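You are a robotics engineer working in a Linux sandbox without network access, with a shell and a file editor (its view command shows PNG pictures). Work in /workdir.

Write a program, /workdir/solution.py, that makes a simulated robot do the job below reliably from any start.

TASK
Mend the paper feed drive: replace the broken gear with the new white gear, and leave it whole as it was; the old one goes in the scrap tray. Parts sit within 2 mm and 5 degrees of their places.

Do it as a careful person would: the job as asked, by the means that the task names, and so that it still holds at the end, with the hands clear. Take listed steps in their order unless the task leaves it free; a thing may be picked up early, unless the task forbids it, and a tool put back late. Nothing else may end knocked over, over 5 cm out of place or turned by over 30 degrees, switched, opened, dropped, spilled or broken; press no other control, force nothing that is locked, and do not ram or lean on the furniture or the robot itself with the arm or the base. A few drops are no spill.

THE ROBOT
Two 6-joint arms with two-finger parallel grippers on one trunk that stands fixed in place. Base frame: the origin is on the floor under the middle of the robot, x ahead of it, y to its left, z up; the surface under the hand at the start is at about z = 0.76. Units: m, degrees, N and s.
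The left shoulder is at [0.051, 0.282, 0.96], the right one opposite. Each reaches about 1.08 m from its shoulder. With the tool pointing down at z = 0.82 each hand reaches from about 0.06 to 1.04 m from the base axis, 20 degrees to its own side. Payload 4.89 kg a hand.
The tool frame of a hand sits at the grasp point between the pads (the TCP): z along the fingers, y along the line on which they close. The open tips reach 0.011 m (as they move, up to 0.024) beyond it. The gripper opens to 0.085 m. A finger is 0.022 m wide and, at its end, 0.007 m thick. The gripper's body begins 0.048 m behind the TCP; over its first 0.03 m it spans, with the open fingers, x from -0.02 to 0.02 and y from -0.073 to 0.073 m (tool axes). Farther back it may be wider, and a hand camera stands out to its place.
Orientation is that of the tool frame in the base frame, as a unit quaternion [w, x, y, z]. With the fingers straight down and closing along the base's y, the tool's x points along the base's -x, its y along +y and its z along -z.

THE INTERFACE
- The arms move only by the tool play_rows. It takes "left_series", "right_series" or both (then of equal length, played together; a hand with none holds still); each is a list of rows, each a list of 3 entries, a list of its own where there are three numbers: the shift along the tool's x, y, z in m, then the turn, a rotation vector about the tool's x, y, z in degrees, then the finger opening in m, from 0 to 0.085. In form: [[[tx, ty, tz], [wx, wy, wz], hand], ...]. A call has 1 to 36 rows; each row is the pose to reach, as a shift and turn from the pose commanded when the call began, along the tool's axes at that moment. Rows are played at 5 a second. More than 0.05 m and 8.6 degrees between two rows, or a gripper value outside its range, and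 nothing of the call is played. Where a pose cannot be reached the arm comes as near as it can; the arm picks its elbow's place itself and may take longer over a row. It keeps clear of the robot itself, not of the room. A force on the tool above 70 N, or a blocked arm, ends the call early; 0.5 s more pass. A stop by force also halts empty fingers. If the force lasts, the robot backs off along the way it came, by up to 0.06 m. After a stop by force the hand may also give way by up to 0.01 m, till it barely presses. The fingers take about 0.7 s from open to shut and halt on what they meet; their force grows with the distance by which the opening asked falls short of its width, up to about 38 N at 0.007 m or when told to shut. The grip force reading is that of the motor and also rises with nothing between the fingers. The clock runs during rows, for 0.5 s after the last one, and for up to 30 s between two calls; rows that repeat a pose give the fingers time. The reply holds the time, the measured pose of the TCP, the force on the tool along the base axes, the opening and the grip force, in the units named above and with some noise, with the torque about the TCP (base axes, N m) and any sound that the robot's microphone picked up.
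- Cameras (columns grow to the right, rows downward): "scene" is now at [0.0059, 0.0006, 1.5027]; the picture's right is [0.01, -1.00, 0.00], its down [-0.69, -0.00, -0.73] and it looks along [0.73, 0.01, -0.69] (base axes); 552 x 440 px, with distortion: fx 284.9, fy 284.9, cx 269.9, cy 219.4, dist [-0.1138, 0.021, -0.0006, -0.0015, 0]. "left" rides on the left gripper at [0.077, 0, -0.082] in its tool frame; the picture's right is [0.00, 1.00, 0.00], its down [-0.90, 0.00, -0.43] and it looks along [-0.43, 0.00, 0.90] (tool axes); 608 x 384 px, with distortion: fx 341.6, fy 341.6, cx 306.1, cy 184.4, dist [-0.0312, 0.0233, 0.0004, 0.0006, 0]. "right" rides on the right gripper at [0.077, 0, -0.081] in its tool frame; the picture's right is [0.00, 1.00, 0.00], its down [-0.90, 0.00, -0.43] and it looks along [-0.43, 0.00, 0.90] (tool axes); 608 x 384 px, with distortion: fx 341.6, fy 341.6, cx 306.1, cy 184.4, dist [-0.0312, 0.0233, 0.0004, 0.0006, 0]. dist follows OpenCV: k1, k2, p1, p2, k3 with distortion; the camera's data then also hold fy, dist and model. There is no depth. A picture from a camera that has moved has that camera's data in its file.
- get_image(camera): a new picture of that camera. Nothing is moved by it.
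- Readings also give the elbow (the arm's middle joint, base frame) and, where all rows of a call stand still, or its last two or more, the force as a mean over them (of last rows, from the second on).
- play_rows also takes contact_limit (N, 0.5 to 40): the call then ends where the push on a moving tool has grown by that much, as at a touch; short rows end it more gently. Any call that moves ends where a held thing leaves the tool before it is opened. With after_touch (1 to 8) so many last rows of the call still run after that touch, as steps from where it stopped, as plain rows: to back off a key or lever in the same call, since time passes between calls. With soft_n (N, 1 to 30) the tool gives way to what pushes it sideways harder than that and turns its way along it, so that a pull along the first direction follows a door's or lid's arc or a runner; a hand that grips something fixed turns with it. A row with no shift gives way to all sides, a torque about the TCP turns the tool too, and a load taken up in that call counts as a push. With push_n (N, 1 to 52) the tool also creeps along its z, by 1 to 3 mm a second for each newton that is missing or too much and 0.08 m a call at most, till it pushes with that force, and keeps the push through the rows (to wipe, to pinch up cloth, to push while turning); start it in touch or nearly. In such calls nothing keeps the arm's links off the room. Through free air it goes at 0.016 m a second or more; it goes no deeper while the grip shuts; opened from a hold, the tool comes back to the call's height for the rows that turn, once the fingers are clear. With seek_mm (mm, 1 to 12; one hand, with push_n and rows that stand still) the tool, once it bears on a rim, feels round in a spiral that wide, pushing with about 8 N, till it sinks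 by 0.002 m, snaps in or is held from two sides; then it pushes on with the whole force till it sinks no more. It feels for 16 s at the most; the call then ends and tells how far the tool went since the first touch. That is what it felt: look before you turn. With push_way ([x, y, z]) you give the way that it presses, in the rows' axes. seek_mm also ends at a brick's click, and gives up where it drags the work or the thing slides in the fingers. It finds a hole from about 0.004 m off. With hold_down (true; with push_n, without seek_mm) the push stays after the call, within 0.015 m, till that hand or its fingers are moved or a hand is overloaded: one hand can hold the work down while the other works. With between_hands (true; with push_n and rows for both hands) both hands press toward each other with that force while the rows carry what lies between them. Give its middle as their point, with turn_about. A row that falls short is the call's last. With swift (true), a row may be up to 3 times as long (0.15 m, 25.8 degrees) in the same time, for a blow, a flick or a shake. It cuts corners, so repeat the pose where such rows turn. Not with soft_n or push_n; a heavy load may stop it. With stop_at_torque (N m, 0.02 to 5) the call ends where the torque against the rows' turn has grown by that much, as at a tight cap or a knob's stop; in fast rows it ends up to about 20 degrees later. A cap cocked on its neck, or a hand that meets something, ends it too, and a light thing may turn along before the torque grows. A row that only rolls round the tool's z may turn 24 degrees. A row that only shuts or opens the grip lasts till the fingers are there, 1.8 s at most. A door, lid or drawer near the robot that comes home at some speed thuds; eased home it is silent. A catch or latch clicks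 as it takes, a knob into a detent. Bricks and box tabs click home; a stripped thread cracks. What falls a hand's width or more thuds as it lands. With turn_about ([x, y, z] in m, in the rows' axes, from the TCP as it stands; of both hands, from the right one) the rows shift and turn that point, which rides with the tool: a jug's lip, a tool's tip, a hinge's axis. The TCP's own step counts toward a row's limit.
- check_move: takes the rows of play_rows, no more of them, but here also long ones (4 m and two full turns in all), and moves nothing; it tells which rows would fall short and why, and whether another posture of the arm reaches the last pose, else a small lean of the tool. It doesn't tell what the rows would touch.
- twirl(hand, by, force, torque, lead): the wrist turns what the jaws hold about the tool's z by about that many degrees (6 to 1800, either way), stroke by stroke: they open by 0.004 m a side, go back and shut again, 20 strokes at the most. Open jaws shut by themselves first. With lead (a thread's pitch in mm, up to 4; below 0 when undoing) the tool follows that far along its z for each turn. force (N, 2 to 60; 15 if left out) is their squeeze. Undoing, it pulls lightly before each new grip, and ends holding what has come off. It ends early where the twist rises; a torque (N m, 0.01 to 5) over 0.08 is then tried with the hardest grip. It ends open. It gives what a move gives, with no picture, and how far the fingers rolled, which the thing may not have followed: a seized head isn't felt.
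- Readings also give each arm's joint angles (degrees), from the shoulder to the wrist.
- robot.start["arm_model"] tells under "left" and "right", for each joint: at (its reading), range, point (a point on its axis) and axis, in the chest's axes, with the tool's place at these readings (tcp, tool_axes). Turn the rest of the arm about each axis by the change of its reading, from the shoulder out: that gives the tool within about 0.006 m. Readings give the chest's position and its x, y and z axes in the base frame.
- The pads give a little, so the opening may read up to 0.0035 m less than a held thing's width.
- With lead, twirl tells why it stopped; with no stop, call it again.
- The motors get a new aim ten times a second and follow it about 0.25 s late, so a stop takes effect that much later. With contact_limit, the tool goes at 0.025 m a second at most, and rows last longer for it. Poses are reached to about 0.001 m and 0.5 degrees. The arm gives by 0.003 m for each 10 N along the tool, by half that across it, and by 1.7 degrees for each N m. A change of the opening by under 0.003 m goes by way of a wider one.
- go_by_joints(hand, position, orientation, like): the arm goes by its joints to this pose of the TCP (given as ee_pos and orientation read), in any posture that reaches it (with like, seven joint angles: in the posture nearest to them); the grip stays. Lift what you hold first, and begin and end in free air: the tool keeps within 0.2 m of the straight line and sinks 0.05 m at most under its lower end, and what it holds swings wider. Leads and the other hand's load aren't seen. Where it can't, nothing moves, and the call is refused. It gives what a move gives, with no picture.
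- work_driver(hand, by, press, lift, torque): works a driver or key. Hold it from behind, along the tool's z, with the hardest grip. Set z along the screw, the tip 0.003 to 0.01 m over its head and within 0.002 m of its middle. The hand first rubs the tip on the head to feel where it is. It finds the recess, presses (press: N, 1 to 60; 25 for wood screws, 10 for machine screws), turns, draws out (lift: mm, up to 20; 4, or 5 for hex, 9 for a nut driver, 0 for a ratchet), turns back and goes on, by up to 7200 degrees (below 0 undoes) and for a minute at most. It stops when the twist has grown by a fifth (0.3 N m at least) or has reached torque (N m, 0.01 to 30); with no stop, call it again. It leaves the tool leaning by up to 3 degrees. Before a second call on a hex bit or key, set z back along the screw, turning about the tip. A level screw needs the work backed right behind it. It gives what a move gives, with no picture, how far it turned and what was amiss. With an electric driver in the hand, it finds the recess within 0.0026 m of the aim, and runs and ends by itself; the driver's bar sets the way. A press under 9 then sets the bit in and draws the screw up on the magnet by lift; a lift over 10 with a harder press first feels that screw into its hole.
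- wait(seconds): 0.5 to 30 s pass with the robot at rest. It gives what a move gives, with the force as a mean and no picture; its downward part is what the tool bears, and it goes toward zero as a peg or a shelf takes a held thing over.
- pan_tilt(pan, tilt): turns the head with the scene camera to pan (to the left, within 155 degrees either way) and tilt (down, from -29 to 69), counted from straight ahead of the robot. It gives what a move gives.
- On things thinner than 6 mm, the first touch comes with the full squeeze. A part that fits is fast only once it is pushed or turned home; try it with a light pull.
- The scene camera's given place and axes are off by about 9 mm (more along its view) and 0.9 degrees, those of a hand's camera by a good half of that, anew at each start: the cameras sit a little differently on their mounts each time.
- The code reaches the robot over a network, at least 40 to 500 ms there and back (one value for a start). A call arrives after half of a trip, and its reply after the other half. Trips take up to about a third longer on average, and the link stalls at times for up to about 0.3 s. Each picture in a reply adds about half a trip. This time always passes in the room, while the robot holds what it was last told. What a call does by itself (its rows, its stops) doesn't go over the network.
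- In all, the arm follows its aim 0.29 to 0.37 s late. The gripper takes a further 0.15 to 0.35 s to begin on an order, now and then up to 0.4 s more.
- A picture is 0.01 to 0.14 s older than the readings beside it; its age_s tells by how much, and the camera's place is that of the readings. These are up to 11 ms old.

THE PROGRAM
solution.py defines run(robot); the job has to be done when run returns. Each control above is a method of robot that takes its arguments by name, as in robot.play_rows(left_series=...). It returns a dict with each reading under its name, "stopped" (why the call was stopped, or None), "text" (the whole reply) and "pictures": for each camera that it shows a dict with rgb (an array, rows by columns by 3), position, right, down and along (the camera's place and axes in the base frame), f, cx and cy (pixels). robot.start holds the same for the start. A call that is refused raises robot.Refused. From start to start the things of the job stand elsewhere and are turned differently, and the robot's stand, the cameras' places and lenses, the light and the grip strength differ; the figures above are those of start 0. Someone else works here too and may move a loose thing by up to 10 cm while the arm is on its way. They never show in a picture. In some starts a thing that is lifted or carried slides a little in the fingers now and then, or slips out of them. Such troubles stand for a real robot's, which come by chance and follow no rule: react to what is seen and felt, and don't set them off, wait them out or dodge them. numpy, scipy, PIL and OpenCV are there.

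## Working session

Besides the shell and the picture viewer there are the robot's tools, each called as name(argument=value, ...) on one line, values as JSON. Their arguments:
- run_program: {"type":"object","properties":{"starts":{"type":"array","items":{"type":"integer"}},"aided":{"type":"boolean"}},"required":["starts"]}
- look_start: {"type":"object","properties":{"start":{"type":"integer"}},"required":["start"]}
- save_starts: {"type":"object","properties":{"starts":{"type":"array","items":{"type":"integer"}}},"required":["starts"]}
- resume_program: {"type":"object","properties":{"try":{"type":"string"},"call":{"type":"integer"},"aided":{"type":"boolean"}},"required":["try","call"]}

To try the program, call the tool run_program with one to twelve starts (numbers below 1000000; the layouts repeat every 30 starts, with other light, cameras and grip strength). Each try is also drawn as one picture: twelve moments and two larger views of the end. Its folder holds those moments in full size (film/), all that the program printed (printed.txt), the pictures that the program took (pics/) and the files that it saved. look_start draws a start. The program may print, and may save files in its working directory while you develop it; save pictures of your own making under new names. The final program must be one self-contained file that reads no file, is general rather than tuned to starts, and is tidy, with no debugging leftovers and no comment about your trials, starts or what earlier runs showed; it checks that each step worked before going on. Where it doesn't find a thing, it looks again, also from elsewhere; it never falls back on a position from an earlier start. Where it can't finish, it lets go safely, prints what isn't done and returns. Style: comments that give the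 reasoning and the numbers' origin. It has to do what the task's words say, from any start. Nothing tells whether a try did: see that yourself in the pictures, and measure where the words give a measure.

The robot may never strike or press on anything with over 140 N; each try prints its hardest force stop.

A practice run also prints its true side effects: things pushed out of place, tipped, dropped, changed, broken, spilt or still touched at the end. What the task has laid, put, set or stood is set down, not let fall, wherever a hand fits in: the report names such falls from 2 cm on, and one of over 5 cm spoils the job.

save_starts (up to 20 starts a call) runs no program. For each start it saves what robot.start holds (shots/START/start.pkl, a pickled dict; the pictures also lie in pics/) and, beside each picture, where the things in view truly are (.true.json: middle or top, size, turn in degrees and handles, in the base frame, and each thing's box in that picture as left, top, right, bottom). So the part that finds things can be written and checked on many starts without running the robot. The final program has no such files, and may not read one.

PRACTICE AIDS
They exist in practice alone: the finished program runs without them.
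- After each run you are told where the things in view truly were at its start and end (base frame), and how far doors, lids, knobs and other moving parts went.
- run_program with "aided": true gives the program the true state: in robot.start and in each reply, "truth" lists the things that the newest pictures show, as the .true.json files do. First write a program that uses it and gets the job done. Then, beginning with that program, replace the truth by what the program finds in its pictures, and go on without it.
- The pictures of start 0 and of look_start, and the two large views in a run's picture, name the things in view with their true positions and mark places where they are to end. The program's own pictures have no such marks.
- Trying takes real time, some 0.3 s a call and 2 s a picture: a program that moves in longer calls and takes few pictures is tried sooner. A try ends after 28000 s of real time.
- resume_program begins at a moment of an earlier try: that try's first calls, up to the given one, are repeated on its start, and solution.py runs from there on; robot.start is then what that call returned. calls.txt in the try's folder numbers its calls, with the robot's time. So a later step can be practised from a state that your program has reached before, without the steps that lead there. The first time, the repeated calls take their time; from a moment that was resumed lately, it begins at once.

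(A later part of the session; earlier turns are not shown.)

View /workdir/pics/z1.png

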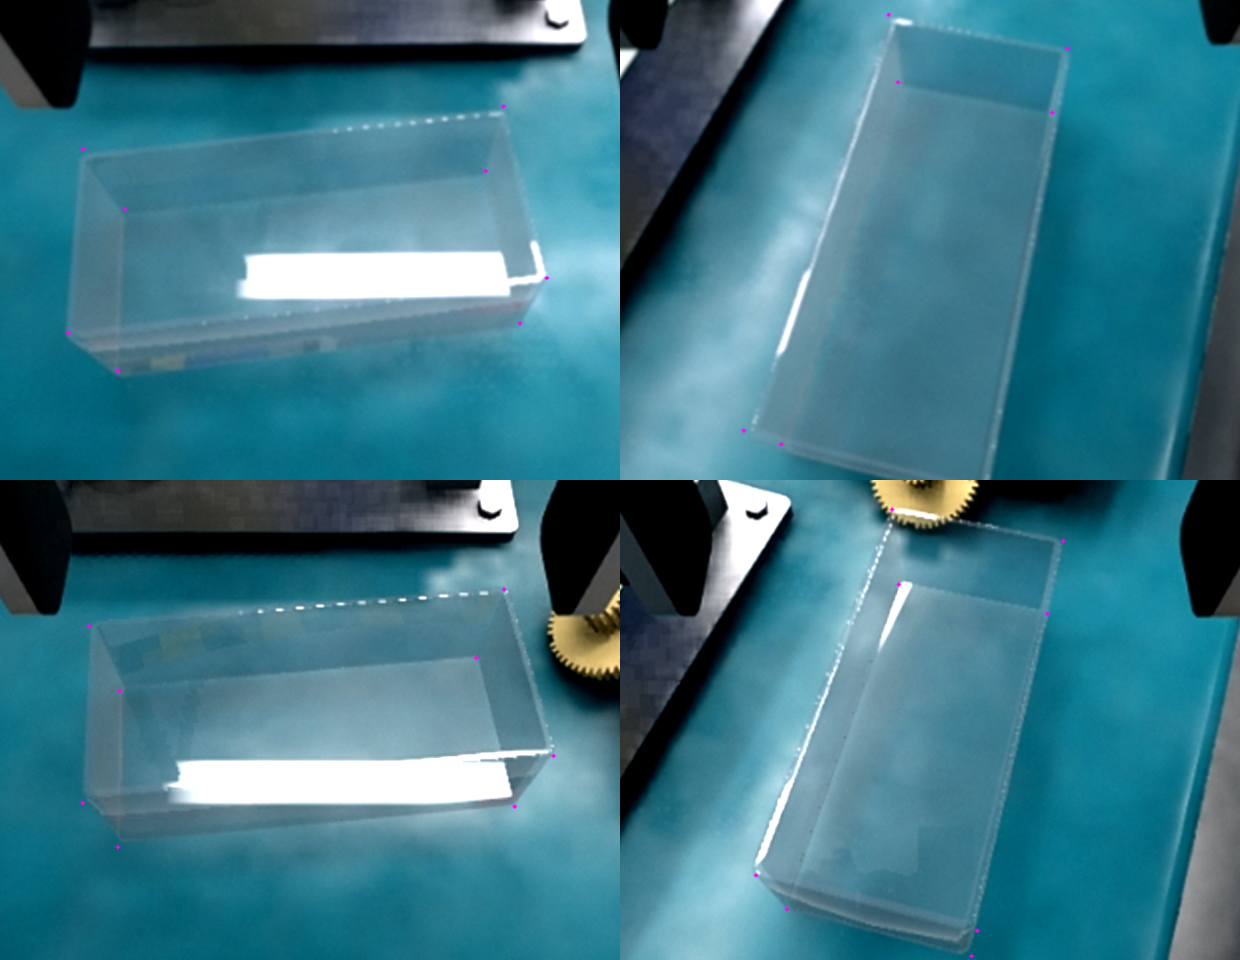

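```bash
cd /workdir && ls && wc -l s1_core.py s2_things.py s3_arm.py s4_job.py s9_debug.py && cat s1_core.py
```

```text
ba.py
build.sh
data.py
data2.py
dim1.py
dim2.py
dim3.py
dim4.py
dim5.py
dim6.py
e1.py
e2.py
e3.py
e4.py
e5.py
e6.py
e7.py
e8.py
edit.py
final.py
job_aided.py
lib.py
m0.npy
m1.npy
m_core.py
mk.sh
mont.py
mounts.pkl
o1.py
old
p1.py
p2.py
p3.py
pics
pose0.pkl
reach.py
runs
s1_core.py
s2_things.py
s3_arm.py
s4_job.py
s9_debug.py
s9_drop.py
shots
show.py
solution.py
start0
stats1.py
t1.py
t_34.py
t_39.py
t_all.py
t_board.py
t_cal.py
t_cast.py
t_cov.py
t_cover.py
t_find.py
t_gear.py
t_gear2.py
t_gl.py
t_hunt.py
t_hunt2.py
tab.py
v_bench.py
v_core.py
v_cover.py
v_drive.py
v_gear.py
v_gear2.py
vis.py
vis2.py
z1.py
z2.py
z4.py
z5.py
  404 s1_core.py
  357 s2_things.py
  104 s3_arm.py
  442 s4_job.py
   60 s9_debug.py
 1367 total
"""Mend the paper feed drive.

As the leaflet shows: the cover comes off, then the blue gear, which overlaps the broken one; the
broken gear goes to the scrap tray, the white gear onto its shaft, and blue gear and cover go back.

Things are found by fitting small models to the hand cameras' pictures. Their sizes (in mm) and
colours are measured on the parts; places always come from this run's pictures. Every transfer is
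one loop: see the part, plan a grip that clears its neighbours, take it, measure it in the fingers,
set it down by touch, and see that it is there. Whatever goes amiss leads back into that loop.
"""
from collections import namedtuple
from itertools import product

import cv2
import numpy as np
from scipy.spatial.transform import Rotation

MM = 0.001
UP = np.array([0.0, 0.0, 1.0])
TABLE_Z = 0.76
RANDOM = np.random.default_rng(0)


# ---------------------------------------------------------------- geometry

def turn(axis, degrees):
    return Rotation.from_rotvec(np.radians(degrees) * np.asarray(axis, float)).as_matrix()


def unit(v):
    return v / np.maximum(np.linalg.norm(v, axis=-1, keepdims=True), 1e-12)


def wrap(angle, period=360.0):
    return (angle + period / 2) % period - period / 2


def angle_between(a, b):
    return np.degrees(np.arccos(np.clip(a @ b, -1, 1)))


class Pose:
    """A frame: a * b chains two frames, pose(points) maps points out of it."""

    def __init__(self, p=(0, 0, 0), R=np.eye(3)):
        self.p, self.R = np.array(p, float), np.array(R, float)

    def __mul__(self, other):
        return Pose(self(other.p), self.R @ other.R)

    def __call__(self, points):
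        return np.asarray(points, float) @ self.R.T + self.p

    def inv(self):
        return Pose(-self.R.T @ self.p, self.R.T)

    def raised(self, millimetres):
        return Pose(self.p + UP * millimetres * MM, self.R)

    def at_height_of(self, other):
        return self.raised((other.p[2] - self.p[2]) / MM)

    def nudged(self, step):
        """Shifted by step[:3] (mm) and turned by step[3:] (degrees), along its own axes."""
        step = np.asarray(step, float)
        return self * Pose(step[:3] * MM, Rotation.from_rotvec(step[3:], degrees=True).as_matrix())

    def step_to(self, other):
        gap = self.inv() * other
        return np.r_[gap.p / MM, Rotation.from_matrix(gap.R).as_rotvec(degrees=True)]

    def near(self, other, millimetres, degrees):
        step = self.step_to(other)
        return np.linalg.norm(step[:3]) < millimetres and np.linalg.norm(step[3:]) < degrees

    def scatter(self, steps, points):
        """The points as each of many nudged poses would map them: steps x points x 3."""
        spins = Rotation.from_rotvec(steps[:, 3:], degrees=True).as_matrix()
        return points @ (self.R @ spins).swapaxes(1, 2) + self(steps[:, None, :3] * MM)

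    @property
    def yaw(self):
        return np.degrees(np.arctan2(self.R[1, 0] - self.R[0, 1], self.R[0, 0] + self.R[1, 1]))

    @property
    def tilt(self):
        return angle_between(self.R[:, 2], UP)


def flat(x, y, z, yaw=0.0):
    """An upright frame, given in mm and degrees."""
    return Pose(np.array([x, y, z]) * MM, turn(UP, yaw))


OVER = Pose(R=turn((1, 0, 0), 180))


def lattice(xs, ys, zs):
    return np.stack(np.meshgrid(xs, ys, zs, indexing="ij"), -1).reshape(-1, 3) * MM


def circle(radius, z, count=24):
    a = np.arange(count) * 2 * np.pi / count
    return np.column_stack([radius * np.cos(a), radius * np.sin(a), np.full(count, z)]) * MM


# ---------------------------------------------------------------- the hand

# The hand camera in the tool frame as specified (its axes: right, down, along).
CAMERA = Pose((0.077, 0, -0.082), turn((0, 1, 0), -25.5) @ turn(UP, 90))


def downward(heading, lean=0.0, roll=0.0):
    """Fingers down; the camera looks toward `heading`, and so do the fingers, by `lean`. `roll` tips the pads' line."""
    return Rotation.from_euler("ZXY", (heading, roll, 180 - lean), degrees=True).as_matrix()


def heading_of(tool):
    return np.degrees(np.arctan2(-tool.R[0, 1], tool.R[1, 1]))


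def lean_of(tool):
    return np.degrees(np.arctan2(-tool.R[2, 0], -tool.R[2, 2]))


def roll_of(tool):
    return 90 - angle_between(tool.R[:, 1], UP)


def workable(lean):
    """Leaning forward brings the camera down to the table, leaning back the wrist."""
    return -72 < wrap(lean) < 47


def tip_reach(opening):
    """How far (mm) the finger tips stand beyond the TCP: 11 open, 24 shut, on an arc."""
    return 24 - 13 * (max(opening - 10, 0) / 75) ** 2


def finger_hulls(opening):
    """Pad and linkage of each finger as convex hulls in the tool frame."""
    y, z = opening / 2, tip_reach(opening)
    tip = lattice((-11, 11), (y, y + 7), z)
    root = lattice((-11, 11), (y, y + 16), (z - 45, z - 22))
    knuckle = lattice((-20, 20), (y + 2, 73), (-70, z - 50))
    return [np.vstack(part) * (1, side, 1) for part in ((tip, root), (root, knuckle)) for side in (1, -1)]


def hand_points(width, opening):
    """Points on the fingers, all the way from `opening` to `width`, and on body, camera and wrist."""
    z = tip_reach(width)
    finger = [lattice(np.linspace(-11, 11, 5), np.linspace(width / 2, opening / 2 + thick, 4), z - back)
              for back, thick in ((0, 7), (12, 9.5), (24, 12), (37, 14), (46, 31))]
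    body, camera = lattice((-20, 0, 20), (20, 45, 73), -48), lattice((62, 92), (0, 15), -66)
    half = np.vstack([*finger, body, camera, lattice((-45, 45), 45, (-130, -200, -280))])
    return np.vstack([half, half * (1, -1, 1)])


# ---------------------------------------------------------------- pictures

def tint(rgb):
    """Log colour ratios and, weighted less, log brightness: light and cast only add to them."""
    r, g, b = np.moveaxis(np.log(np.asarray(rgb, np.float32) + 8), -1, 0)
    return np.stack([r - g, b - (r + g) / 2, 0.15 * (r + g + b)], -1)


def colour_cast(rgb):
    """A camera's cast, from a picture's nearly grey parts: floor, paper and metal."""
    pixels, cast = np.asarray(rgb, np.float32).reshape(-1, 3), np.ones(3, np.float32)
    for saturation in (0.25, 0.12):
        grey = pixels[(np.ptp(pixels / cast, axis=1) < saturation * pixels.max(1)) & (pixels.max(1) > 60)]
        if len(grey) > 1000:
            cast = np.median(grey / grey.mean(1, keepdims=True), axis=0)
    return cast


class View:
    """One hand-camera picture. `mount` corrects the camera's stated place on the hand, `cast` its colours."""

    def __init__(self, picture, opening, mount, cast):
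        self.rgb = np.asarray(picture["rgb"], np.float32) / cast
        self.K = np.array([[picture["f"], 0, picture["cx"]],
                           [0, picture.get("fy", picture["f"]), picture["cy"]], [0, 0, 1]])
        self.dist = np.array(picture.get("dist", np.zeros(5)), float)
        axes = np.column_stack([picture["right"], picture["down"], picture["along"]])
        self.stated = Pose(picture["position"], Rotation.from_matrix(axes).as_matrix())
        self.remount(mount)
        self.smooth, soft = cv2.GaussianBlur(self.rgb, (0, 0), 0.6), cv2.GaussianBlur(self.rgb, (0, 0), 1.5)
        self.hsv = cv2.cvtColor(soft, cv2.COLOR_RGB2HSV)
        self.seen = np.ones(self.rgb.shape[:2], np.float32)
        self.tints = np.dstack([tint(soft), self.seen])
        for hull in finger_hulls(opening):
            self.hide((self.camera * CAMERA.inv())(hull))

    def remount(self, mount):
        self.camera = self.stated.nudged(mount)

    def hide(self, points):
        """Leave out the part of the picture that these points span, and 4 pixels round it."""
        hull = cv2.convexHull(np.round(self.project(points)).astype(np.int32))
        cv2.fillConvexPoly(self.seen, hull, 0)
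        cv2.polylines(self.seen, [hull], True, 0, 8)
        self.tints[..., 3], self.ridge_maps = self.seen, {}

    def project(self, points):
        q = (points - self.camera.p) @ self.camera.R
        depth = np.maximum(q[..., 2], 0.01)
        x, y = np.clip(q[..., 0] / depth, -2, 2), np.clip(q[..., 1] / depth, -2, 2)
        k1, k2, p1, p2, k3 = self.dist
        r = x * x + y * y
        gain = 1 + r * (k1 + r * (k2 + r * k3))
        u = x * gain + 2 * p1 * x * y + p2 * (r + 2 * x * x)
        v = y * gain + 2 * p2 * x * y + p1 * (r + 2 * y * y)
        return np.stack([self.K[0, 0] * u + self.K[0, 2], self.K[1, 1] * v + self.K[1, 2]], -1)

    def on_level(self, pixels, z):
        """Where the rays through these pixels meet the height z (one for all, or one each)."""
        xy = cv2.undistortPoints(np.asarray(pixels, float).reshape(-1, 1, 2), self.K, self.dist)
        rays = np.column_stack([xy.reshape(-1, 2), np.ones(len(xy))]) @ self.camera.R.T
        return self.camera.p + rays * ((z - self.camera.p[2]) / np.minimum(rays[:, 2], -0.05))[:, None]

    def sample(self, pixels, image):
        count = pixels.size // 2
        grid = np.resize(pixels.astype(np.float32), (count // 1024 + 1, 1024, 2))
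        values = cv2.remap(image, grid, None, cv2.INTER_LINEAR, borderMode=cv2.BORDER_CONSTANT)
        return values.reshape(-1, *image.shape[2:])[:count].reshape(pixels.shape[:-1] + image.shape[2:])

    def shows(self, pixels):
        return self.sample(pixels, self.seen) > 0.99

    def coloured(self, colour):
        """1 where the picture has this colour: ranges of hue (degrees) and saturation, least value."""
        (first, last), (palest, fullest), darkest = colour
        hue, saturation, value = np.moveaxis(self.hsv, -1, 0)
        return self.seen * (((hue - first) % 360 <= last - first) & (saturation >= palest)
                            & (saturation <= fullest) & (value >= darkest))

    def patches(self, colour, z, areas):
        """The middles of the patches of a colour whose area (mm2), at the height z, is in range."""
        middles = []
        mask = self.coloured(colour).astype(np.uint8)
        for outline in cv2.findContours(mask, cv2.RETR_EXTERNAL, cv2.CHAIN_APPROX_SIMPLE)[0]:
            moments = cv2.moments((self.on_level(cv2.convexHull(outline), z)[:, :2] / MM).astype(np.float32))
            if areas[0] < moments["m00"] < areas[1]:
                middles.append(np.r_[np.array([moments["m10"], moments["m01"]]) / moments["m00"] * MM, z])
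        return middles

    def ridges(self, width):
        """Edge map, smeared over `width` pixels, as (cos, sin) of twice the edge's normal.

        Faint and bold edges count nearly alike, so the clear cover shows; the broad slopes of
        the table's sheen drop out in the difference of two blurs."""
        if width not in self.ridge_maps:
            image, seen = cv2.GaussianBlur(self.rgb, (0, 0), 1.0), self.seen[..., None]
            gx, gy = cv2.Sobel(image, -1, 1, 0) / 8, cv2.Sobel(image, -1, 0, 1) / 8
            xx, xy, yy = (gx * gx).sum(2), (gx * gy).sum(2), (gy * gy).sum(2)
            edge = seen * np.dstack([xx - yy, 2 * xy]) / (xx + yy + 6)[..., None]
            self.ridge_maps[width] = seen * (cv2.GaussianBlur(edge, (0, 0), width)
                                             - cv2.GaussianBlur(edge, (0, 0), 3 * width + 2))
        return self.ridge_maps[width]

    def roughness(self):
        """Near 1 where edges run every way within a few pixels, as on a row of teeth; 0 on plain edges."""
        gx, gy = cv2.Sobel(self.smooth, -1, 1, 0) / 8, cv2.Sobel(self.smooth, -1, 0, 1) / 8
        xx, xy, yy = (cv2.GaussianBlur(product.sum(2), (0, 0), 1.8) for product in (gx * gx, gx * gy, gy * gy))
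        least = (xx + yy) / 2 - np.hypot((xx - yy) / 2, xy)
        return self.seen * least / (least + 12 + 0.05 * (xx + yy))


# ---------------------------------------------------------------- searching and fitting
# A span or slack gives, for each of a pose's six steps, how far it may be off.
# An edge model gives, for a camera at `eye` (in the thing's own frame), rows of six numbers:
# a point on an edge and the edge's direction. A colour model's rows are a point and its tint.

def line(a, b, step=2.0):
    a, b = np.array(a, float), np.array(b, float)
    count = max(1, round(np.linalg.norm(b - a) / step))
    points = a + (b - a) * ((np.arange(count) + 0.5) / count)[:, None]
    return np.hstack([points * MM, np.tile(unit(b - a), (count, 1))])


def ring(radius, z, count):
    points = circle(radius, z, count)
    return np.hstack([points, unit(np.cross(UP, points))])


def rectangle(half_x, half_y, z, trim, step=2.0):
    """The four straight sides of a rectangle, `trim` short of its corners."""
    return np.vstack([line((s * half_x, trim - half_y, z), (s * half_x, half_y - trim, z), step) for s in (1, -1)]
                     + [line((trim - half_x, s * half_y, z), (half_x - trim, s * half_y, z), step) for s in (1, -1)])


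def paint(rgb, *points):
    points = np.vstack([some[:, :3] for some in points])
    return np.hstack([points, np.tile(tint(rgb), (len(points), 1))])


def best(finds):
    """Of (pose, score, ...) tuples, the one with the highest score."""
    return max(finds, key=lambda find: find[1])


def in_batches(score, steps):
    return np.concatenate([score(some) for some in np.array_split(steps, len(steps) // 1500 + 1)])


def search(score, pose, span, cell):
    """The best pose within the span: sample each cell a few times, then close in on the best.

    score(steps, stage) rates the nudged poses, more strictly from stage to stage.
    Returns the pose and its score."""
    span = np.array(span, float)
    count = int(np.clip(3 * np.prod(np.maximum(1, span / cell)), 600, 60000))
    steps, spread = RANDOM.uniform(-1, 1, (count, 6)) * span, np.minimum(span, cell)
    for stage in range(5):
        scores = in_batches(lambda some: score(some, stage), steps)
        kept = steps[np.argsort(-scores)[:24 >> stage]]
        steps = np.vstack([kept, np.repeat(kept, 480 // len(kept), axis=0)])
        steps[len(kept):] += RANDOM.normal(0, 0.6, steps[len(kept):].shape) * spread
        spread = spread * 0.6
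    return pose.nudged(kept[0]), scores.max()


def colour_score(view, pose, steps, colours):
    """Correlation of the model's tints with the picture's, for each nudged pose."""
    wanted = colours[:, 3:] - colours[:, 3:].mean(0)
    found, seen = np.split(view.sample(view.project(pose.scatter(steps, colours[:, :3])), view.tints), [3], axis=2)
    found = seen * (found - (seen * found).sum(1, keepdims=True) / (seen.sum(1, keepdims=True) + 1e-6))
    # The floor under the picture's variance keeps plain patches from scoring by their grain.
    variance = (found ** 2).sum((1, 2)) + 0.1 * (wanted ** 2).sum()
    return (found * wanted).sum((1, 2)) / np.sqrt(variance * (wanted ** 2).sum())


def search_colours(view, pose, colours, span):
    return search(lambda steps, _: colour_score(view, pose, steps, colours), pose, span, (2, 2, 2, 4, 4, 3))


def edge_score(view, pose, steps, edges, width):
    """How well the edges lie on edges in the picture, for each nudged pose."""
    ends = np.vstack([edges[:, :3], edges[:, :3] + 0.5 * MM * edges[:, 3:]])
    start, end = np.split(view.project(pose.scatter(steps, ends)), 2, axis=1)
    u, v = np.moveaxis(unit(end - start), -1, 0)
    found = view.sample(start, view.ridges(width))
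    return np.mean(found[..., 0] * (v * v - u * u) - found[..., 1] * 2 * u * v, axis=1)


def search_edges(views, pose, model, span, width=4):
    def score(steps, stage):
        eyes = [pose.nudged(steps[0] * (stage > 0)).inv()(view.camera.p) for view in views]
        return np.mean([edge_score(view, pose, steps, model(eye)[::1 if stage else 3], max(1, width >> stage))
                        for view, eye in zip(views, eyes)], axis=0)

    return search(score, pose, span, np.array((0.4, 0.4, 0.6, 0.6, 0.6, 0.4)) * width)


def find_edges(view, pose, model, reach, run):
    """For each model point, the colour step across its edge that is nearest and clearest.

    It looks `reach` pixels to either side and averages over `run` pixels along the edge. Returns
    the model points in view, their edge normals, the pixels found and a weight that grows from
    0 to 1 as the step rises out of the picture's grain."""
    edges = model(pose.inv()(view.camera.p))
    edges = edges[view.shows(view.project(pose(edges[:, :3])))]
    pixels = view.project(pose(edges[:, :3]))
    along = unit(view.project(pose(edges[:, :3] + 0.2 * MM * edges[:, 3:])) - pixels)
    normal = along[:, ::-1] * (1, -1)
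    offsets = np.arange(-reach - 1, reach + 1.01, 0.5)
    grid = (pixels[:, None, None] + offsets[:, None, None] * normal[:, None, None]
            + np.linspace(-run, run, 2 * int(np.ceil(run)) + 1)[:, None] * along[:, None, None])
    profile = view.sample(grid, view.smooth).mean(2)
    slope = np.linalg.norm(profile[:, 2:] - profile[:, :-2], axis=-1)
    left, mid, right, offsets = slope[:, :-2], slope[:, 1:-1], slope[:, 2:], offsets[2:-2]
    clear = mid / (mid + 6.0) * ((mid >= left) & (mid > right))
    pick = np.arange(len(clear)), np.argmax(clear * np.exp(-0.5 * (offsets / (0.7 * reach)) ** 2), axis=1)
    bend = np.minimum(left[pick] - 2 * mid[pick] + right[pick], -1e-6)
    offset = offsets[pick[1]] + np.clip(0.25 * (left[pick] - right[pick]) / bend, -0.25, 0.25)
    return edges[:, :3], normal, pixels + offset[:, None] * normal, clear[pick]


def misfit(views, pose, matches):
    return np.concatenate([np.sum((view.project(pose(points)) - found) * normal, axis=1)
                           for view, (points, normal, found, _) in zip(views, matches)])


def solve(residuals, matches, step, slack, scale):
    """Robust Gauss-Newton steps. Returns the step and the share of edges then met to 0.7 px."""
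    free, weight = np.flatnonzero(slack), np.concatenate([match[3] for match in matches])
    prior, step = 1 / np.array(slack, float)[free] ** 2, step.copy()
    for _ in range(3):
        error = residuals(step)
        slope = np.column_stack([residuals(step + 0.01 * np.eye(len(step))[i]) - error for i in free]) / 0.01
        # Neighbouring edge points share their errors, so each counts as if it were 1.5 px off.
        weighted = slope.T * (weight ** 2 / (1 + (error / scale) ** 2) / 1.5 ** 2)
        step[free] -= np.linalg.solve(weighted @ slope + np.diag(prior), weighted @ error + prior * step[free])
    return step, np.sum((np.abs(residuals(step)) < 0.7) & (weight > 0.3)) / max(len(weight), 40)


def fit(views, pose, model, slack, reaches=(3, 2, 1.5, 1.5), run=2.0):
    """Pull the model onto the pictures' edges. Returns the pose and the share of edges met."""
    step = np.zeros(6)
    for reach in reaches:
        matches = [find_edges(view, pose.nudged(step), model, reach, run) for view in views]
        step, share = solve(lambda step: misfit(views, pose.nudged(step), matches), matches, step, slack, reach / 4)
    return pose.nudged(step), share
```

```bash
cd /workdir && sed -n 1,420p s2_things.py
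```

```text
# ---------------------------------------------------------------- the things on the bench
# Each thing has a pose and tells its solid columns, so that the hand can keep clear of it.

# Hue, saturation and least value, wide enough for the cameras' casts and the table's sheen.
TEAL, BROWN, RED = ((165, 204), (0.12, 1), 30), ((14, 36), (0.28, 1), 40), ((-15, 12), (0.3, 1), 40)
BLUE, BEIGE, WHITE = ((206, 245), (0.18, 1), 30), ((33, 66), (0.14, 0.55), 70), ((0, 360), (0, 0.14), 100)
TABLE_RGB = (42, 97, 110)


def column(pose, half_x, half_y, radius, top):
    """A column whose plan is a rectangle grown by `radius`; `top` is above the pose (all in mm)."""
    return np.r_[pose.p[:2], np.radians(pose.yaw), half_x * MM, half_y * MM, radius * MM, pose.p[2] + top * MM]


class Support:
    """A thing that parts are taken from and put on. It stands level, at a known height."""
    anchor = np.zeros(3)  # the middle of its patch of colour
    pose = None

    def bears(self, part):
        return bool(np.all(np.abs(self.pose.inv()(part.pose.p)) < np.array(self.extent) * MM))

    def spot(self, view):
        """Try the colour model on every patch of its colour, turned every way. Returns pose and score."""
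        found = [(None, 0.0)]
        for middle in view.patches(self.colour, TABLE_Z + self.level * MM + self.anchor[2], self.areas):
            if 0.3 < middle[0] < 1.1 and abs(middle[1]) < 0.7:
                shifted = self.colours - np.r_[self.anchor, 0, 0, 0]
                pose, score = search_colours(view, Pose(middle), shifted, (self.leeway, self.leeway, 0, 0, 0, 180))
                found.append((pose * Pose(-self.anchor), score * self.is_real(view, pose * Pose(-self.anchor))))
        return best(found)

    def is_real(self, view, pose):
        return True

    def refine(self, view):
        """Its pose as seen from close by, or None if it is not there. What is fixed stays as it is."""
        return self.pose


class Drive(Support):
    """Its frame is the middle of the plate's top; y runs from the blue gear to the motor's pinion."""
    name, level, extent, symmetry = "drive", 42, (35, 77, 10), 360
    colour, areas, leeway, sure = BLUE, (200, 4000), 12, 0.62
    LAST, MIDDLE, FIRST, MOTOR = (flat(0, y, 1) for y in (-32.5, -3.7, 22.8, 48.4))
    anchor = LAST((0, 0, 0.018))
    colours = np.vstack([
        paint((80, 84, 88), FIRST(circle(17, 5, 20)[:11]), FIRST(circle(4, 12, 6))),  # black gear
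        paint((170, 155, 90), MOTOR(circle(3.8, 4, 8))),  # brass pinion
        paint((180, 155, 60), line((-31.8, 40, 0), (-31.8, 68, 0), 3)),  # yellow label
        paint((55, 57, 60), lattice((-6.5, 6.5), (-85, -73, 73, 85), (2.7, 2.7))),  # clamps
        paint((130, 138, 140), rectangle(26, 67, 0, 0, 10)),  # plate
        paint((100, 125, 175), LAST(circle(19, 18, 20)), LAST(circle(13, 18, 10))),  # blue gear
        paint((170, 160, 125), MIDDLE(circle(16.5, 11.7, 20)[:11]), MIDDLE(circle(4, 22, 6)))])  # broken gear

    def is_real(self, view, pose):
        """The leaflet has a drawing of it, but that has paper all round, not table or tray."""
        pixels = view.project(pose(rectangle(60, 112, -42, 0, 10)[:, :3]))
        return view.sample(pixels, view.coloured(TEAL) + view.coloured(RED)).sum() > 0.5 * view.shows(pixels).sum()

    @staticmethod
    def edges(eye):
        """Label, plate and clamps: they show with the cover on or off."""
        x, y = eye[:2] / MM
        edges = [line((-29.9, 40, 0), (-29.9, 67, 0))] + [line((-33.2, y, 0), (-30.4, y, 0), 1) for y in (38.5, 69)]
        for s in (1, -1):
            edges += [line((34.2 * s, -69, z), (34.2 * s, 69, z), 3) for z in ((0, -1.9) if s * x > 36 else (0,))]
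            z = 2.7 if s * y > 70 else 0
            edges.append(line((-8, 71.1 * s, z), (8, 71.1 * s, z), 1.5))
            for t in (1, -1):
                if s * y < 77:
                    edges.append(line((12 * t, 76 * s, 0), (28 * t, 76 * s, 0)))
                z = 2.7 if t * x < 9 else 0
                edges.append(line((9 * t, 72 * s, z), (9 * t, (85 if z else 75) * s, z)))
        return np.vstack(edges)

    def calibrate(self, views):
        """From views of several sides: the camera's true place on the hand, the drive's pose, the share met.

        An error of the mount turns with the hand while the drive stays, so the two come apart."""
        matches = []
        for view in views:
            pose, _ = search_colours(view, self.pose, self.colours, (24, 24, 0, 0, 0, 8))
            pose, _ = search_edges([view], pose, self.edges, (3, 3, 8, 0, 0, 2), 2)
            pose, _ = fit([view], pose, self.edges, (5, 5, 5, 1, 1, 1))
            matches.append(find_edges(view, pose, self.edges, 1.5, 2))

        def residuals(step):
            for view in views:
                view.remount(step[:6])
            return misfit(views, self.pose.nudged(step[6:]), matches)

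        step = np.zeros(12)
        for scale in (20, 5, 1, 0.4, 0.4):
            step, share = solve(residuals, matches, step, (5, 5, 5, 0.6, 0.6, 0.6, 20, 20, 0.3, 0.05, 0.05, 5), scale)
            if scale <= 1:
                matches = [find_edges(view, self.pose.nudged(step[6:]), self.edges, 1.5, 2) for view in views]
        return step[:6], self.pose.nudged(step[6:]), share

    def columns(self):
        parts = [(Pose(), 45, 96, 0, -36), (Pose(), 35, 77, 0, 0), (Pose(), 20, 90, 0, -2),  # base, plate, stands
                 (self.LAST, 0, 0, 2, 30), (self.MIDDLE, 0, 0, 2, 24.5),  # shafts
                 (self.FIRST, 0, 0, 20.5, 6), (self.FIRST, 0, 0, 7.5, 17), (self.MOTOR, 0, 0, 7, 9)]
        parts += [(flat(x, y, 0), 2, 2, 0, 7) for x in (23, -23) for y in (57, -57)]  # the cover's posts
        parts += [(flat(0, y, 0), 9, 8, 0, 8) for y in (79, -79)]  # clamps and their bolts
        # Behind it, 60 mm off at the nearest, the leaflet leans back by 26 degrees, 270 high: a staircase.
        parts += [(flat(360 + z / 2, 0, -self.level), 300, 800, 0, z + 30) for z in range(0, 270, 30)]
        return [column(self.pose * where, *size) for where, *size in parts]


class Board(Support):
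    """The peg board, 137 square. Its frame is the middle of its top."""
    name, level, extent, symmetry = "peg board", 6, (68, 68, 10), 90
    colour, areas, leeway, sure = BROWN, (6000, 26000), 20, 0.72
    PEGS = [flat(x, y, 0) for x in (38.1, -38.1) for y in (38.1, -38.1)]
    colours = np.vstack([paint((140, 98, 65), rectangle(62, 62, 0, 0, 10), rectangle(18, 18, 0, 0, 12)),
                         paint(TABLE_RGB, rectangle(77, 77, -6, 0, 10))])

    @staticmethod
    def edges(eye):
        """The outline of its top, the lower edge of each side that faces the camera, and the pegs' sides."""
        top = rectangle(68.7, 68.7, 0, 6)
        outward = np.where(np.abs(top[:, :3]) > 67 * MM, np.sign(top[:, :3]), 0)
        lower = top[outward @ eye > 68 * MM] - np.r_[6 * MM * UP, 0, 0, 0]
        feet = [peg.p / MM + side * unit(np.cross(UP, eye - peg.p)) for peg in Board.PEGS for side in (2, -2)]
        return np.vstack([top, lower] + [line(foot, foot + 8 * UP, 1) for foot in feet])

    def refine(self, view):
        """The hand hides much of it, so a fit may settle a peg's width off; several starts compete."""
        rough, _ = search_colours(view, self.pose, self.colours, (20, 20, 0, 0, 0, 6))
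        rough, _ = search_edges([view], rough, self.edges, (6, 6, 0, 0, 0, 3))
        starts = [rough * flat(x, y, 0) for x in (-3, 0, 3) for y in (-3, 0, 3)]
        pose, share = best(fit([view], start, self.edges, (4, 4, 1, 0, 0, 2), (5, 3, 2, 1.5)) for start in starts)
        return pose.at_height_of(self.pose) if share > 0.55 and pose.near(self.pose, 22, 10) else None

    def columns(self):
        return [column(self.pose, 68, 68, 0, 0)] + [column(self.pose * peg, 0, 0, 2, 10) for peg in self.PEGS]


class Tray(Support):
    """The scrap tray, 100 x 130 with sloping walls. Its frame is the middle of its floor."""
    name, level, extent, symmetry = "scrap tray", 4, (45, 60, 25), 180
    colour, areas, leeway, sure = RED, (4000, 20000), 20, 0.68
    anchor = UP * 0.015
    colours = np.vstack([paint((190, 75, 75), rectangle(46, 61, 20, 0, 10), rectangle(15, 30, 0, 0, 15)),
                         paint(TABLE_RGB, rectangle(55, 70, 20, 0, 10))])

    def refine(self, view):
        """From close by its ends may be hidden, so the old pose stays unless a new one is clearly better."""
        pose, score = search_colours(view, self.pose, self.colours, (20, 20, 0, 0, 0, 6))
        if score < colour_score(view, self.pose, np.zeros((1, 6)), self.colours)[0] + 0.05:
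            pose = self.pose
        return pose if score > 0.45 and pose.near(self.pose, 22, 10) else None

    def columns(self):
        walls = [(flat(45 * s, 0, 0), 5, 65) for s in (1, -1)] + [(flat(0, 60 * s, 0), 50, 5) for s in (1, -1)]
        return [column(self.pose, 50, 65, 0, 0)] + [column(self.pose * where, *half, 0, 20) for where, *half in walls]


class Part:
    """A loose part. `pose` is where it was last seen; `lost` says that it is not there any more."""
    pose, lost = None, False

    def grips(self):
        """Each way to hold it as it lies, as (cost, tool's pose in the part's frame, opening).

        The pads stay parallel to its axis; deep, straight and central grips hold best."""
        for spin, lean in product(self.spins, range(-180, 180, 5)):
            R = downward(spin, lean)
            hand = self.pose * Pose(R=R)
            if not workable(lean_of(hand)) or abs(roll_of(hand)) > 35:
                continue
            for past, shift, spare in product(self.depths, self.shifts, (13, 7)):
                middle = turn(UP, spin) @ (shift, 0, self.waist)
                grip = Pose((middle - R[:, 2] * (tip_reach(self.width) - past)) * MM, R)
                if grip.inv()(self.outline)[:, 2].min() > -42 * MM:  # clear of the gripper's body
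                    slant = max(abs(lean_of(hand)), abs(roll_of(hand)))
                    cost = slant / 5 + (self.depths[0] - past) / 4 + abs(shift) / 5 + (13 - spare) / 3
                    yield cost, grip, self.width + spare

    def rest(self, grip):
        """The least of the tilts at which it can be left on the table in this grip, or None."""
        return min((tilt for tilt in self.rests if workable(lean_of(grip) + tilt)), key=abs, default=None)


class Gear(Part):
    """A gear of module 0.8, in mm from the middle of its foot: a boss, the wheel, a hub or pinion on top."""
    spins, shifts = range(-180, 180, 15), (0,)
    rests = range(-70, 71, 5)  # from 80 degrees on it may stay on its rim; below, it tips onto its boss
    distance = 0.16  # from which single teeth show well

    def __init__(self, name, colour, teeth, under, face, height):
        self.name, self.colour, self.teeth, self.height = name, colour, teeth, height
        self.under, self.face = under, face
        self.radius, self.width, self.waist = 0.4 * teeth + 0.12, 0.8 * teeth - 1, (under + face) / 2
        # How far the tips pass the wheel's middle; the deepest ends 1.8 mm above the foot.
        self.depths = [self.waist - 1.8] + [past for past in (10, 7, 5, 3.5) if past < self.waist - 3]
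        self.outline = np.vstack([circle(self.radius + 1, under, 16), circle(self.radius + 1, face, 16),
                                  circle(4.3, 0, 6), circle(7.5, height, 6)])

    def columns(self):
        tops = self.pose(self.outline)[:, 2] / MM
        wheel, hub = self.pose((0, 0, self.waist * MM)), self.pose((0, 0, self.height * MM))
        return [column(Pose((*wheel[:2], 0)), 0, 0, self.radius + 1, tops[:32].max()),
                column(Pose((*hub[:2], 0)), 0, 0, 7.5, tops.max())]

    def side(self, eye):
        """The heights of the wheel's face and of the bore's end on the side that is turned to the eye."""
        return (self.face, self.height) if eye[2] > self.waist * MM else (self.under, 0)

    def edges(self, eye):
        """Tip, flank, root and flank of each tooth, with a tooth on the x axis; the bore, weighted thrice."""
        out, (face, end) = circle(1, 0, 4 * self.teeth) / MM, self.side(eye)
        radius = self.radius + np.resize([1.0, 0, -0.6, 0], (len(out), 1))
        way = np.cross(UP, out) + np.resize([0, -2.5, 0, 2.5], (len(out), 1)) * out
        teeth = np.hstack([(out * radius + UP * face) * MM, unit(way)])
        return np.vstack([teeth] + [ring(2, end, 16)] * 3)

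    def tooth_waves(self, view, pose, steps):
        """The beat of tooth and gap, as a complex number for each nudged pose and each tooth.

        Its angle tells where in its pitch the tooth stands; if all agree, the sum's size nears 1."""
        face, _ = self.side(pose.inv()(view.camera.p))
        rim, inside = circle(self.radius + 0.1, face, 4 * self.teeth), circle(self.radius - 2.5, face, self.teeth)
        pixels = view.project(pose.scatter(steps, np.vstack([rim, inside])))
        rim, inside = np.split(view.sample(pixels, view.smooth), [4 * self.teeth], axis=1)
        unlike = np.linalg.norm(rim.reshape(len(steps), -1, 4, 3) - inside[:, :, None], axis=-1)
        wave, seen = -unlike @ np.array([1, 1j, -1, -1j]), view.shows(pixels[:, :4 * self.teeth:4])
        return seen * wave / (np.abs(wave) + 6) / np.maximum(seen.sum(1, keepdims=True), 0.7 * self.teeth)

    def measure(self, view, guess, span):
        """The pose near the guess, and how sure that is: the share of edges met, if beat and colour agree."""
        def beat(steps, stage):
            # At first only neighbouring teeth need be in step; in the end, all of them.
            sectors = np.linspace(0, self.teeth, max(1, 8 >> stage), endpoint=False).astype(int)
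            return np.abs(np.add.reduceat(self.tooth_waves(view, guess, steps), sectors, axis=1)).sum(1)

        def attempt():
            pose, strength = search(beat, guess, span, (0.6, 0.6, 1.2, 3, 3, 1))
            phase = np.angle(self.tooth_waves(view, pose, np.zeros((1, 6))).sum(), deg=True) / self.teeth
            slack = np.minimum(span, (3, 3, 3, 6, 6, 0)) + (0, 0, 0, 0, 0, 1)
            pose, share = fit([view], pose * flat(0, 0, 0, phase), self.edges, slack, (2, 1.5, 1.5, 1), 0.5)
            colour = view.sample(view.project(pose(circle(15, self.waist))), view.coloured(self.colour)).mean()
            # A gear is round: its turn is kept as it was guessed.
            return pose * flat(0, 0, 0, (pose.inv() * guess).yaw), share * (strength > 0.35 and colour > 0.3)

        # The beat has side peaks half a pitch off, so several searches compete.
        return best(attempt() for _ in range(3))

    def standing(self, view):
        if abs(unit(self.pose.inv()(view.camera.p))[2]) < 0.45:
            return self.pose, 1  # edge on, there is nothing to measure
        if self.pose.tilt > 0.1:
            return self.measure(view, self.pose, (5, 5, 4, 4, 4, 0))
        pose, share = self.measure(view, self.pose, (8, 8, 1.5, 0, 0, 0))
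        return pose.at_height_of(self.pose), share

    def placed(self, view):
        return self.measure(view, self.pose, (5, 5, 5, 3, 3, 0))

    def held(self, view):
        """The pads centre it and square it; it can slide between them, and swing about their line."""
        across = self.pose.R.T @ view.camera.R[:, 0]
        spin = flat(0, 0, 0, np.degrees(np.arctan2(-across[0], across[1])))
        pose, share = self.measure(view, self.pose * spin, (8, 1.2, 10, 2, 14, 0))
        return pose * spin.inv(), share

    def glimpses(self, view):
        """Where it may lie, the likeliest first: round patches of its colour and size, and its last place."""
        grid = lattice(np.arange(-300, 301, 4), np.arange(-300, 301, 4), 0) + view.on_level(view.K[:2, 2], 0.795)
        probes = np.vstack([circle(10, 0, 6), circle(15, 0, 10), circle(30, 0, 16)])
        found = view.sample(view.project(grid[:, None] + probes), view.coloured(self.colour))
        away = np.hypot(*(grid - self.pose.p)[:, :2].T)
        scores = np.maximum(found[:, :16].mean(1) - found[:, 16:].mean(1) - away / 0.5, 0.5 * (away < 3 * MM))
        guesses = []
        while scores.max() > 0.3 and len(guesses) < 3:
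            guesses.append(Pose(grid[scores.argmax()]))
            scores[np.linalg.norm(grid - guesses[-1].p, axis=1) < 30 * MM] = 0
        return guesses

    def identify(self, views, guess):
        """Its pose however it lies, given a point near its wheel: first the rough ring, then the single teeth.

        The wheel looks alike from both sides; the height of the bore's end tells which one is up."""
        rings = np.vstack([circle(self.radius - 0.3, 0, 24), circle(self.radius - 6, 0, 12)])
        maps = [np.dstack([view.roughness(), view.coloured(self.colour)]) for view in views]
        blurred = [[cv2.GaussianBlur(each, (0, 0), width) for each in maps] for width in (3, 2, 1, 1, 1)]

        def ring_score(steps, stage):
            found = sum(view.sample(view.project(guess.scatter(steps, rings)), each)
                        for view, each in zip(views, blurred[stage]))
            return found[:, :24, 0].mean(1) + 0.5 * (found[:, 24:, 1] - found[:, 24:, 0]).mean(1)

        face, _ = search(ring_score, guess, (35, 35, 32, 60, 60, 0), (3, 3, 5, 12, 12, 1))
        view = min(views, key=lambda view: angle_between(unit(view.camera.p - face.p), face.R[:, 2]))
        ways = []
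        for side, height, end in ((Pose(), self.face, self.height), (OVER, self.under, 0)):
            pose, share = self.measure(view, face * side * flat(0, 0, -height), (2.5, 2.5, 4, 9, 9, 0))
            _, bore = fit(views, pose, lambda eye: ring(2, end, 24), (1, 1, 0.5, 0, 0, 0), (2, 1.5, 1), 0.5)
            ways.append(((pose, share), bore + share / 2))
        return best(ways)[0]


class Cover(Part):
    """The clear cover, 54 x 120 x 36, in mm from the middle of its rim."""
    name, width, waist, distance = "cover", 54, 22, 0.2
    spins, shifts, depths = (90, -90), (0, 15, -15, 45, -45), (16, 10, 4, -4)
    rests = 0, 90, -90  # on its rim, or on end
    outline = lattice((-27, 0, 27), np.linspace(-60, 60, 9), (0, 36))

    def columns(self):
        points = self.pose(self.outline).astype(np.float32) / MM
        middle, (width, length), yaw = cv2.minAreaRect(points[:, :2].copy())
        return [column(flat(*middle, 0, yaw), width / 2, length / 2, 0, points[:, 2].max())]

    @staticmethod
    def edges(eye):
        """Its outline and, seen through it, its walls' inner edges, where pictures show these rounded edges."""
        x, y = eye[:2] / MM
        edges = [rectangle(25.4, 58.8, 34.2, 4, 4)]
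        for s in (1, -1):
            if s * x > 27:
                edges.append(line((26.9 * s, -58, 1.4), (26.9 * s, 58, 1.4)))
            else:
                edges += [line((26.8 * s, -57, 37.4), (26.8 * s, 57, 37.4)),
                          line((25.2 * s, -56, 1.4), (25.2 * s, 56, 1.4), 4)]
            if s * y > 60:
                edges.append(line((-25, 61 * s, 1.4), (25, 61 * s, 1.4), 1))
            else:
                edges += [line((-24, 59.3 * s, 37.4), (24, 59.3 * s, 37.4), 1),
                          line((-23, 58.4 * s, 1.4), (23, 58.4 * s, 1.4), 4)]
            edges += [line((25.7 * s, 61 * t, 2), (25.7 * s, 61 * t, 33))
                      for t in (1, -1) if (s * x > 27) != (t * y > 60)]
        return np.vstack(edges)

    def measure(self, view, guess, span):
        """Inner and outer edges are easily mixed up, so several starts compete."""
        starts = [guess] + [search_edges([view], guess, self.edges, span, width)[0] for width in (3, 6)]
        return best(fit([view], pose, self.edges, np.minimum(span, 3)) for pose in starts)

    def standing(self, view):
        return self.measure(view, self.pose, (8, 8, 0, 0, 0, 5) if self.pose.tilt < 1 else (4, 4, 4, 4, 4, 4))

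    def placed(self, view):
        return self.measure(view, self.pose, (3, 3, 5, 2, 2, 2))

    def held(self, view):
        return self.measure(view, self.pose, (0.8, 8, 10, 8, 0.8, 0.8))

    def glimpses(self, view):
        start = flat(*self.pose.p[:2] / MM, TABLE_Z / MM, self.pose.yaw)
        return [search_edges([view], start, self.edges, (120, 120, 0, 0, 0, 20), 4)[0]]

    def identify(self, views, guess):
        return self.measure(views[-1], guess, (12, 12, 0, 0, 0, 8))
```

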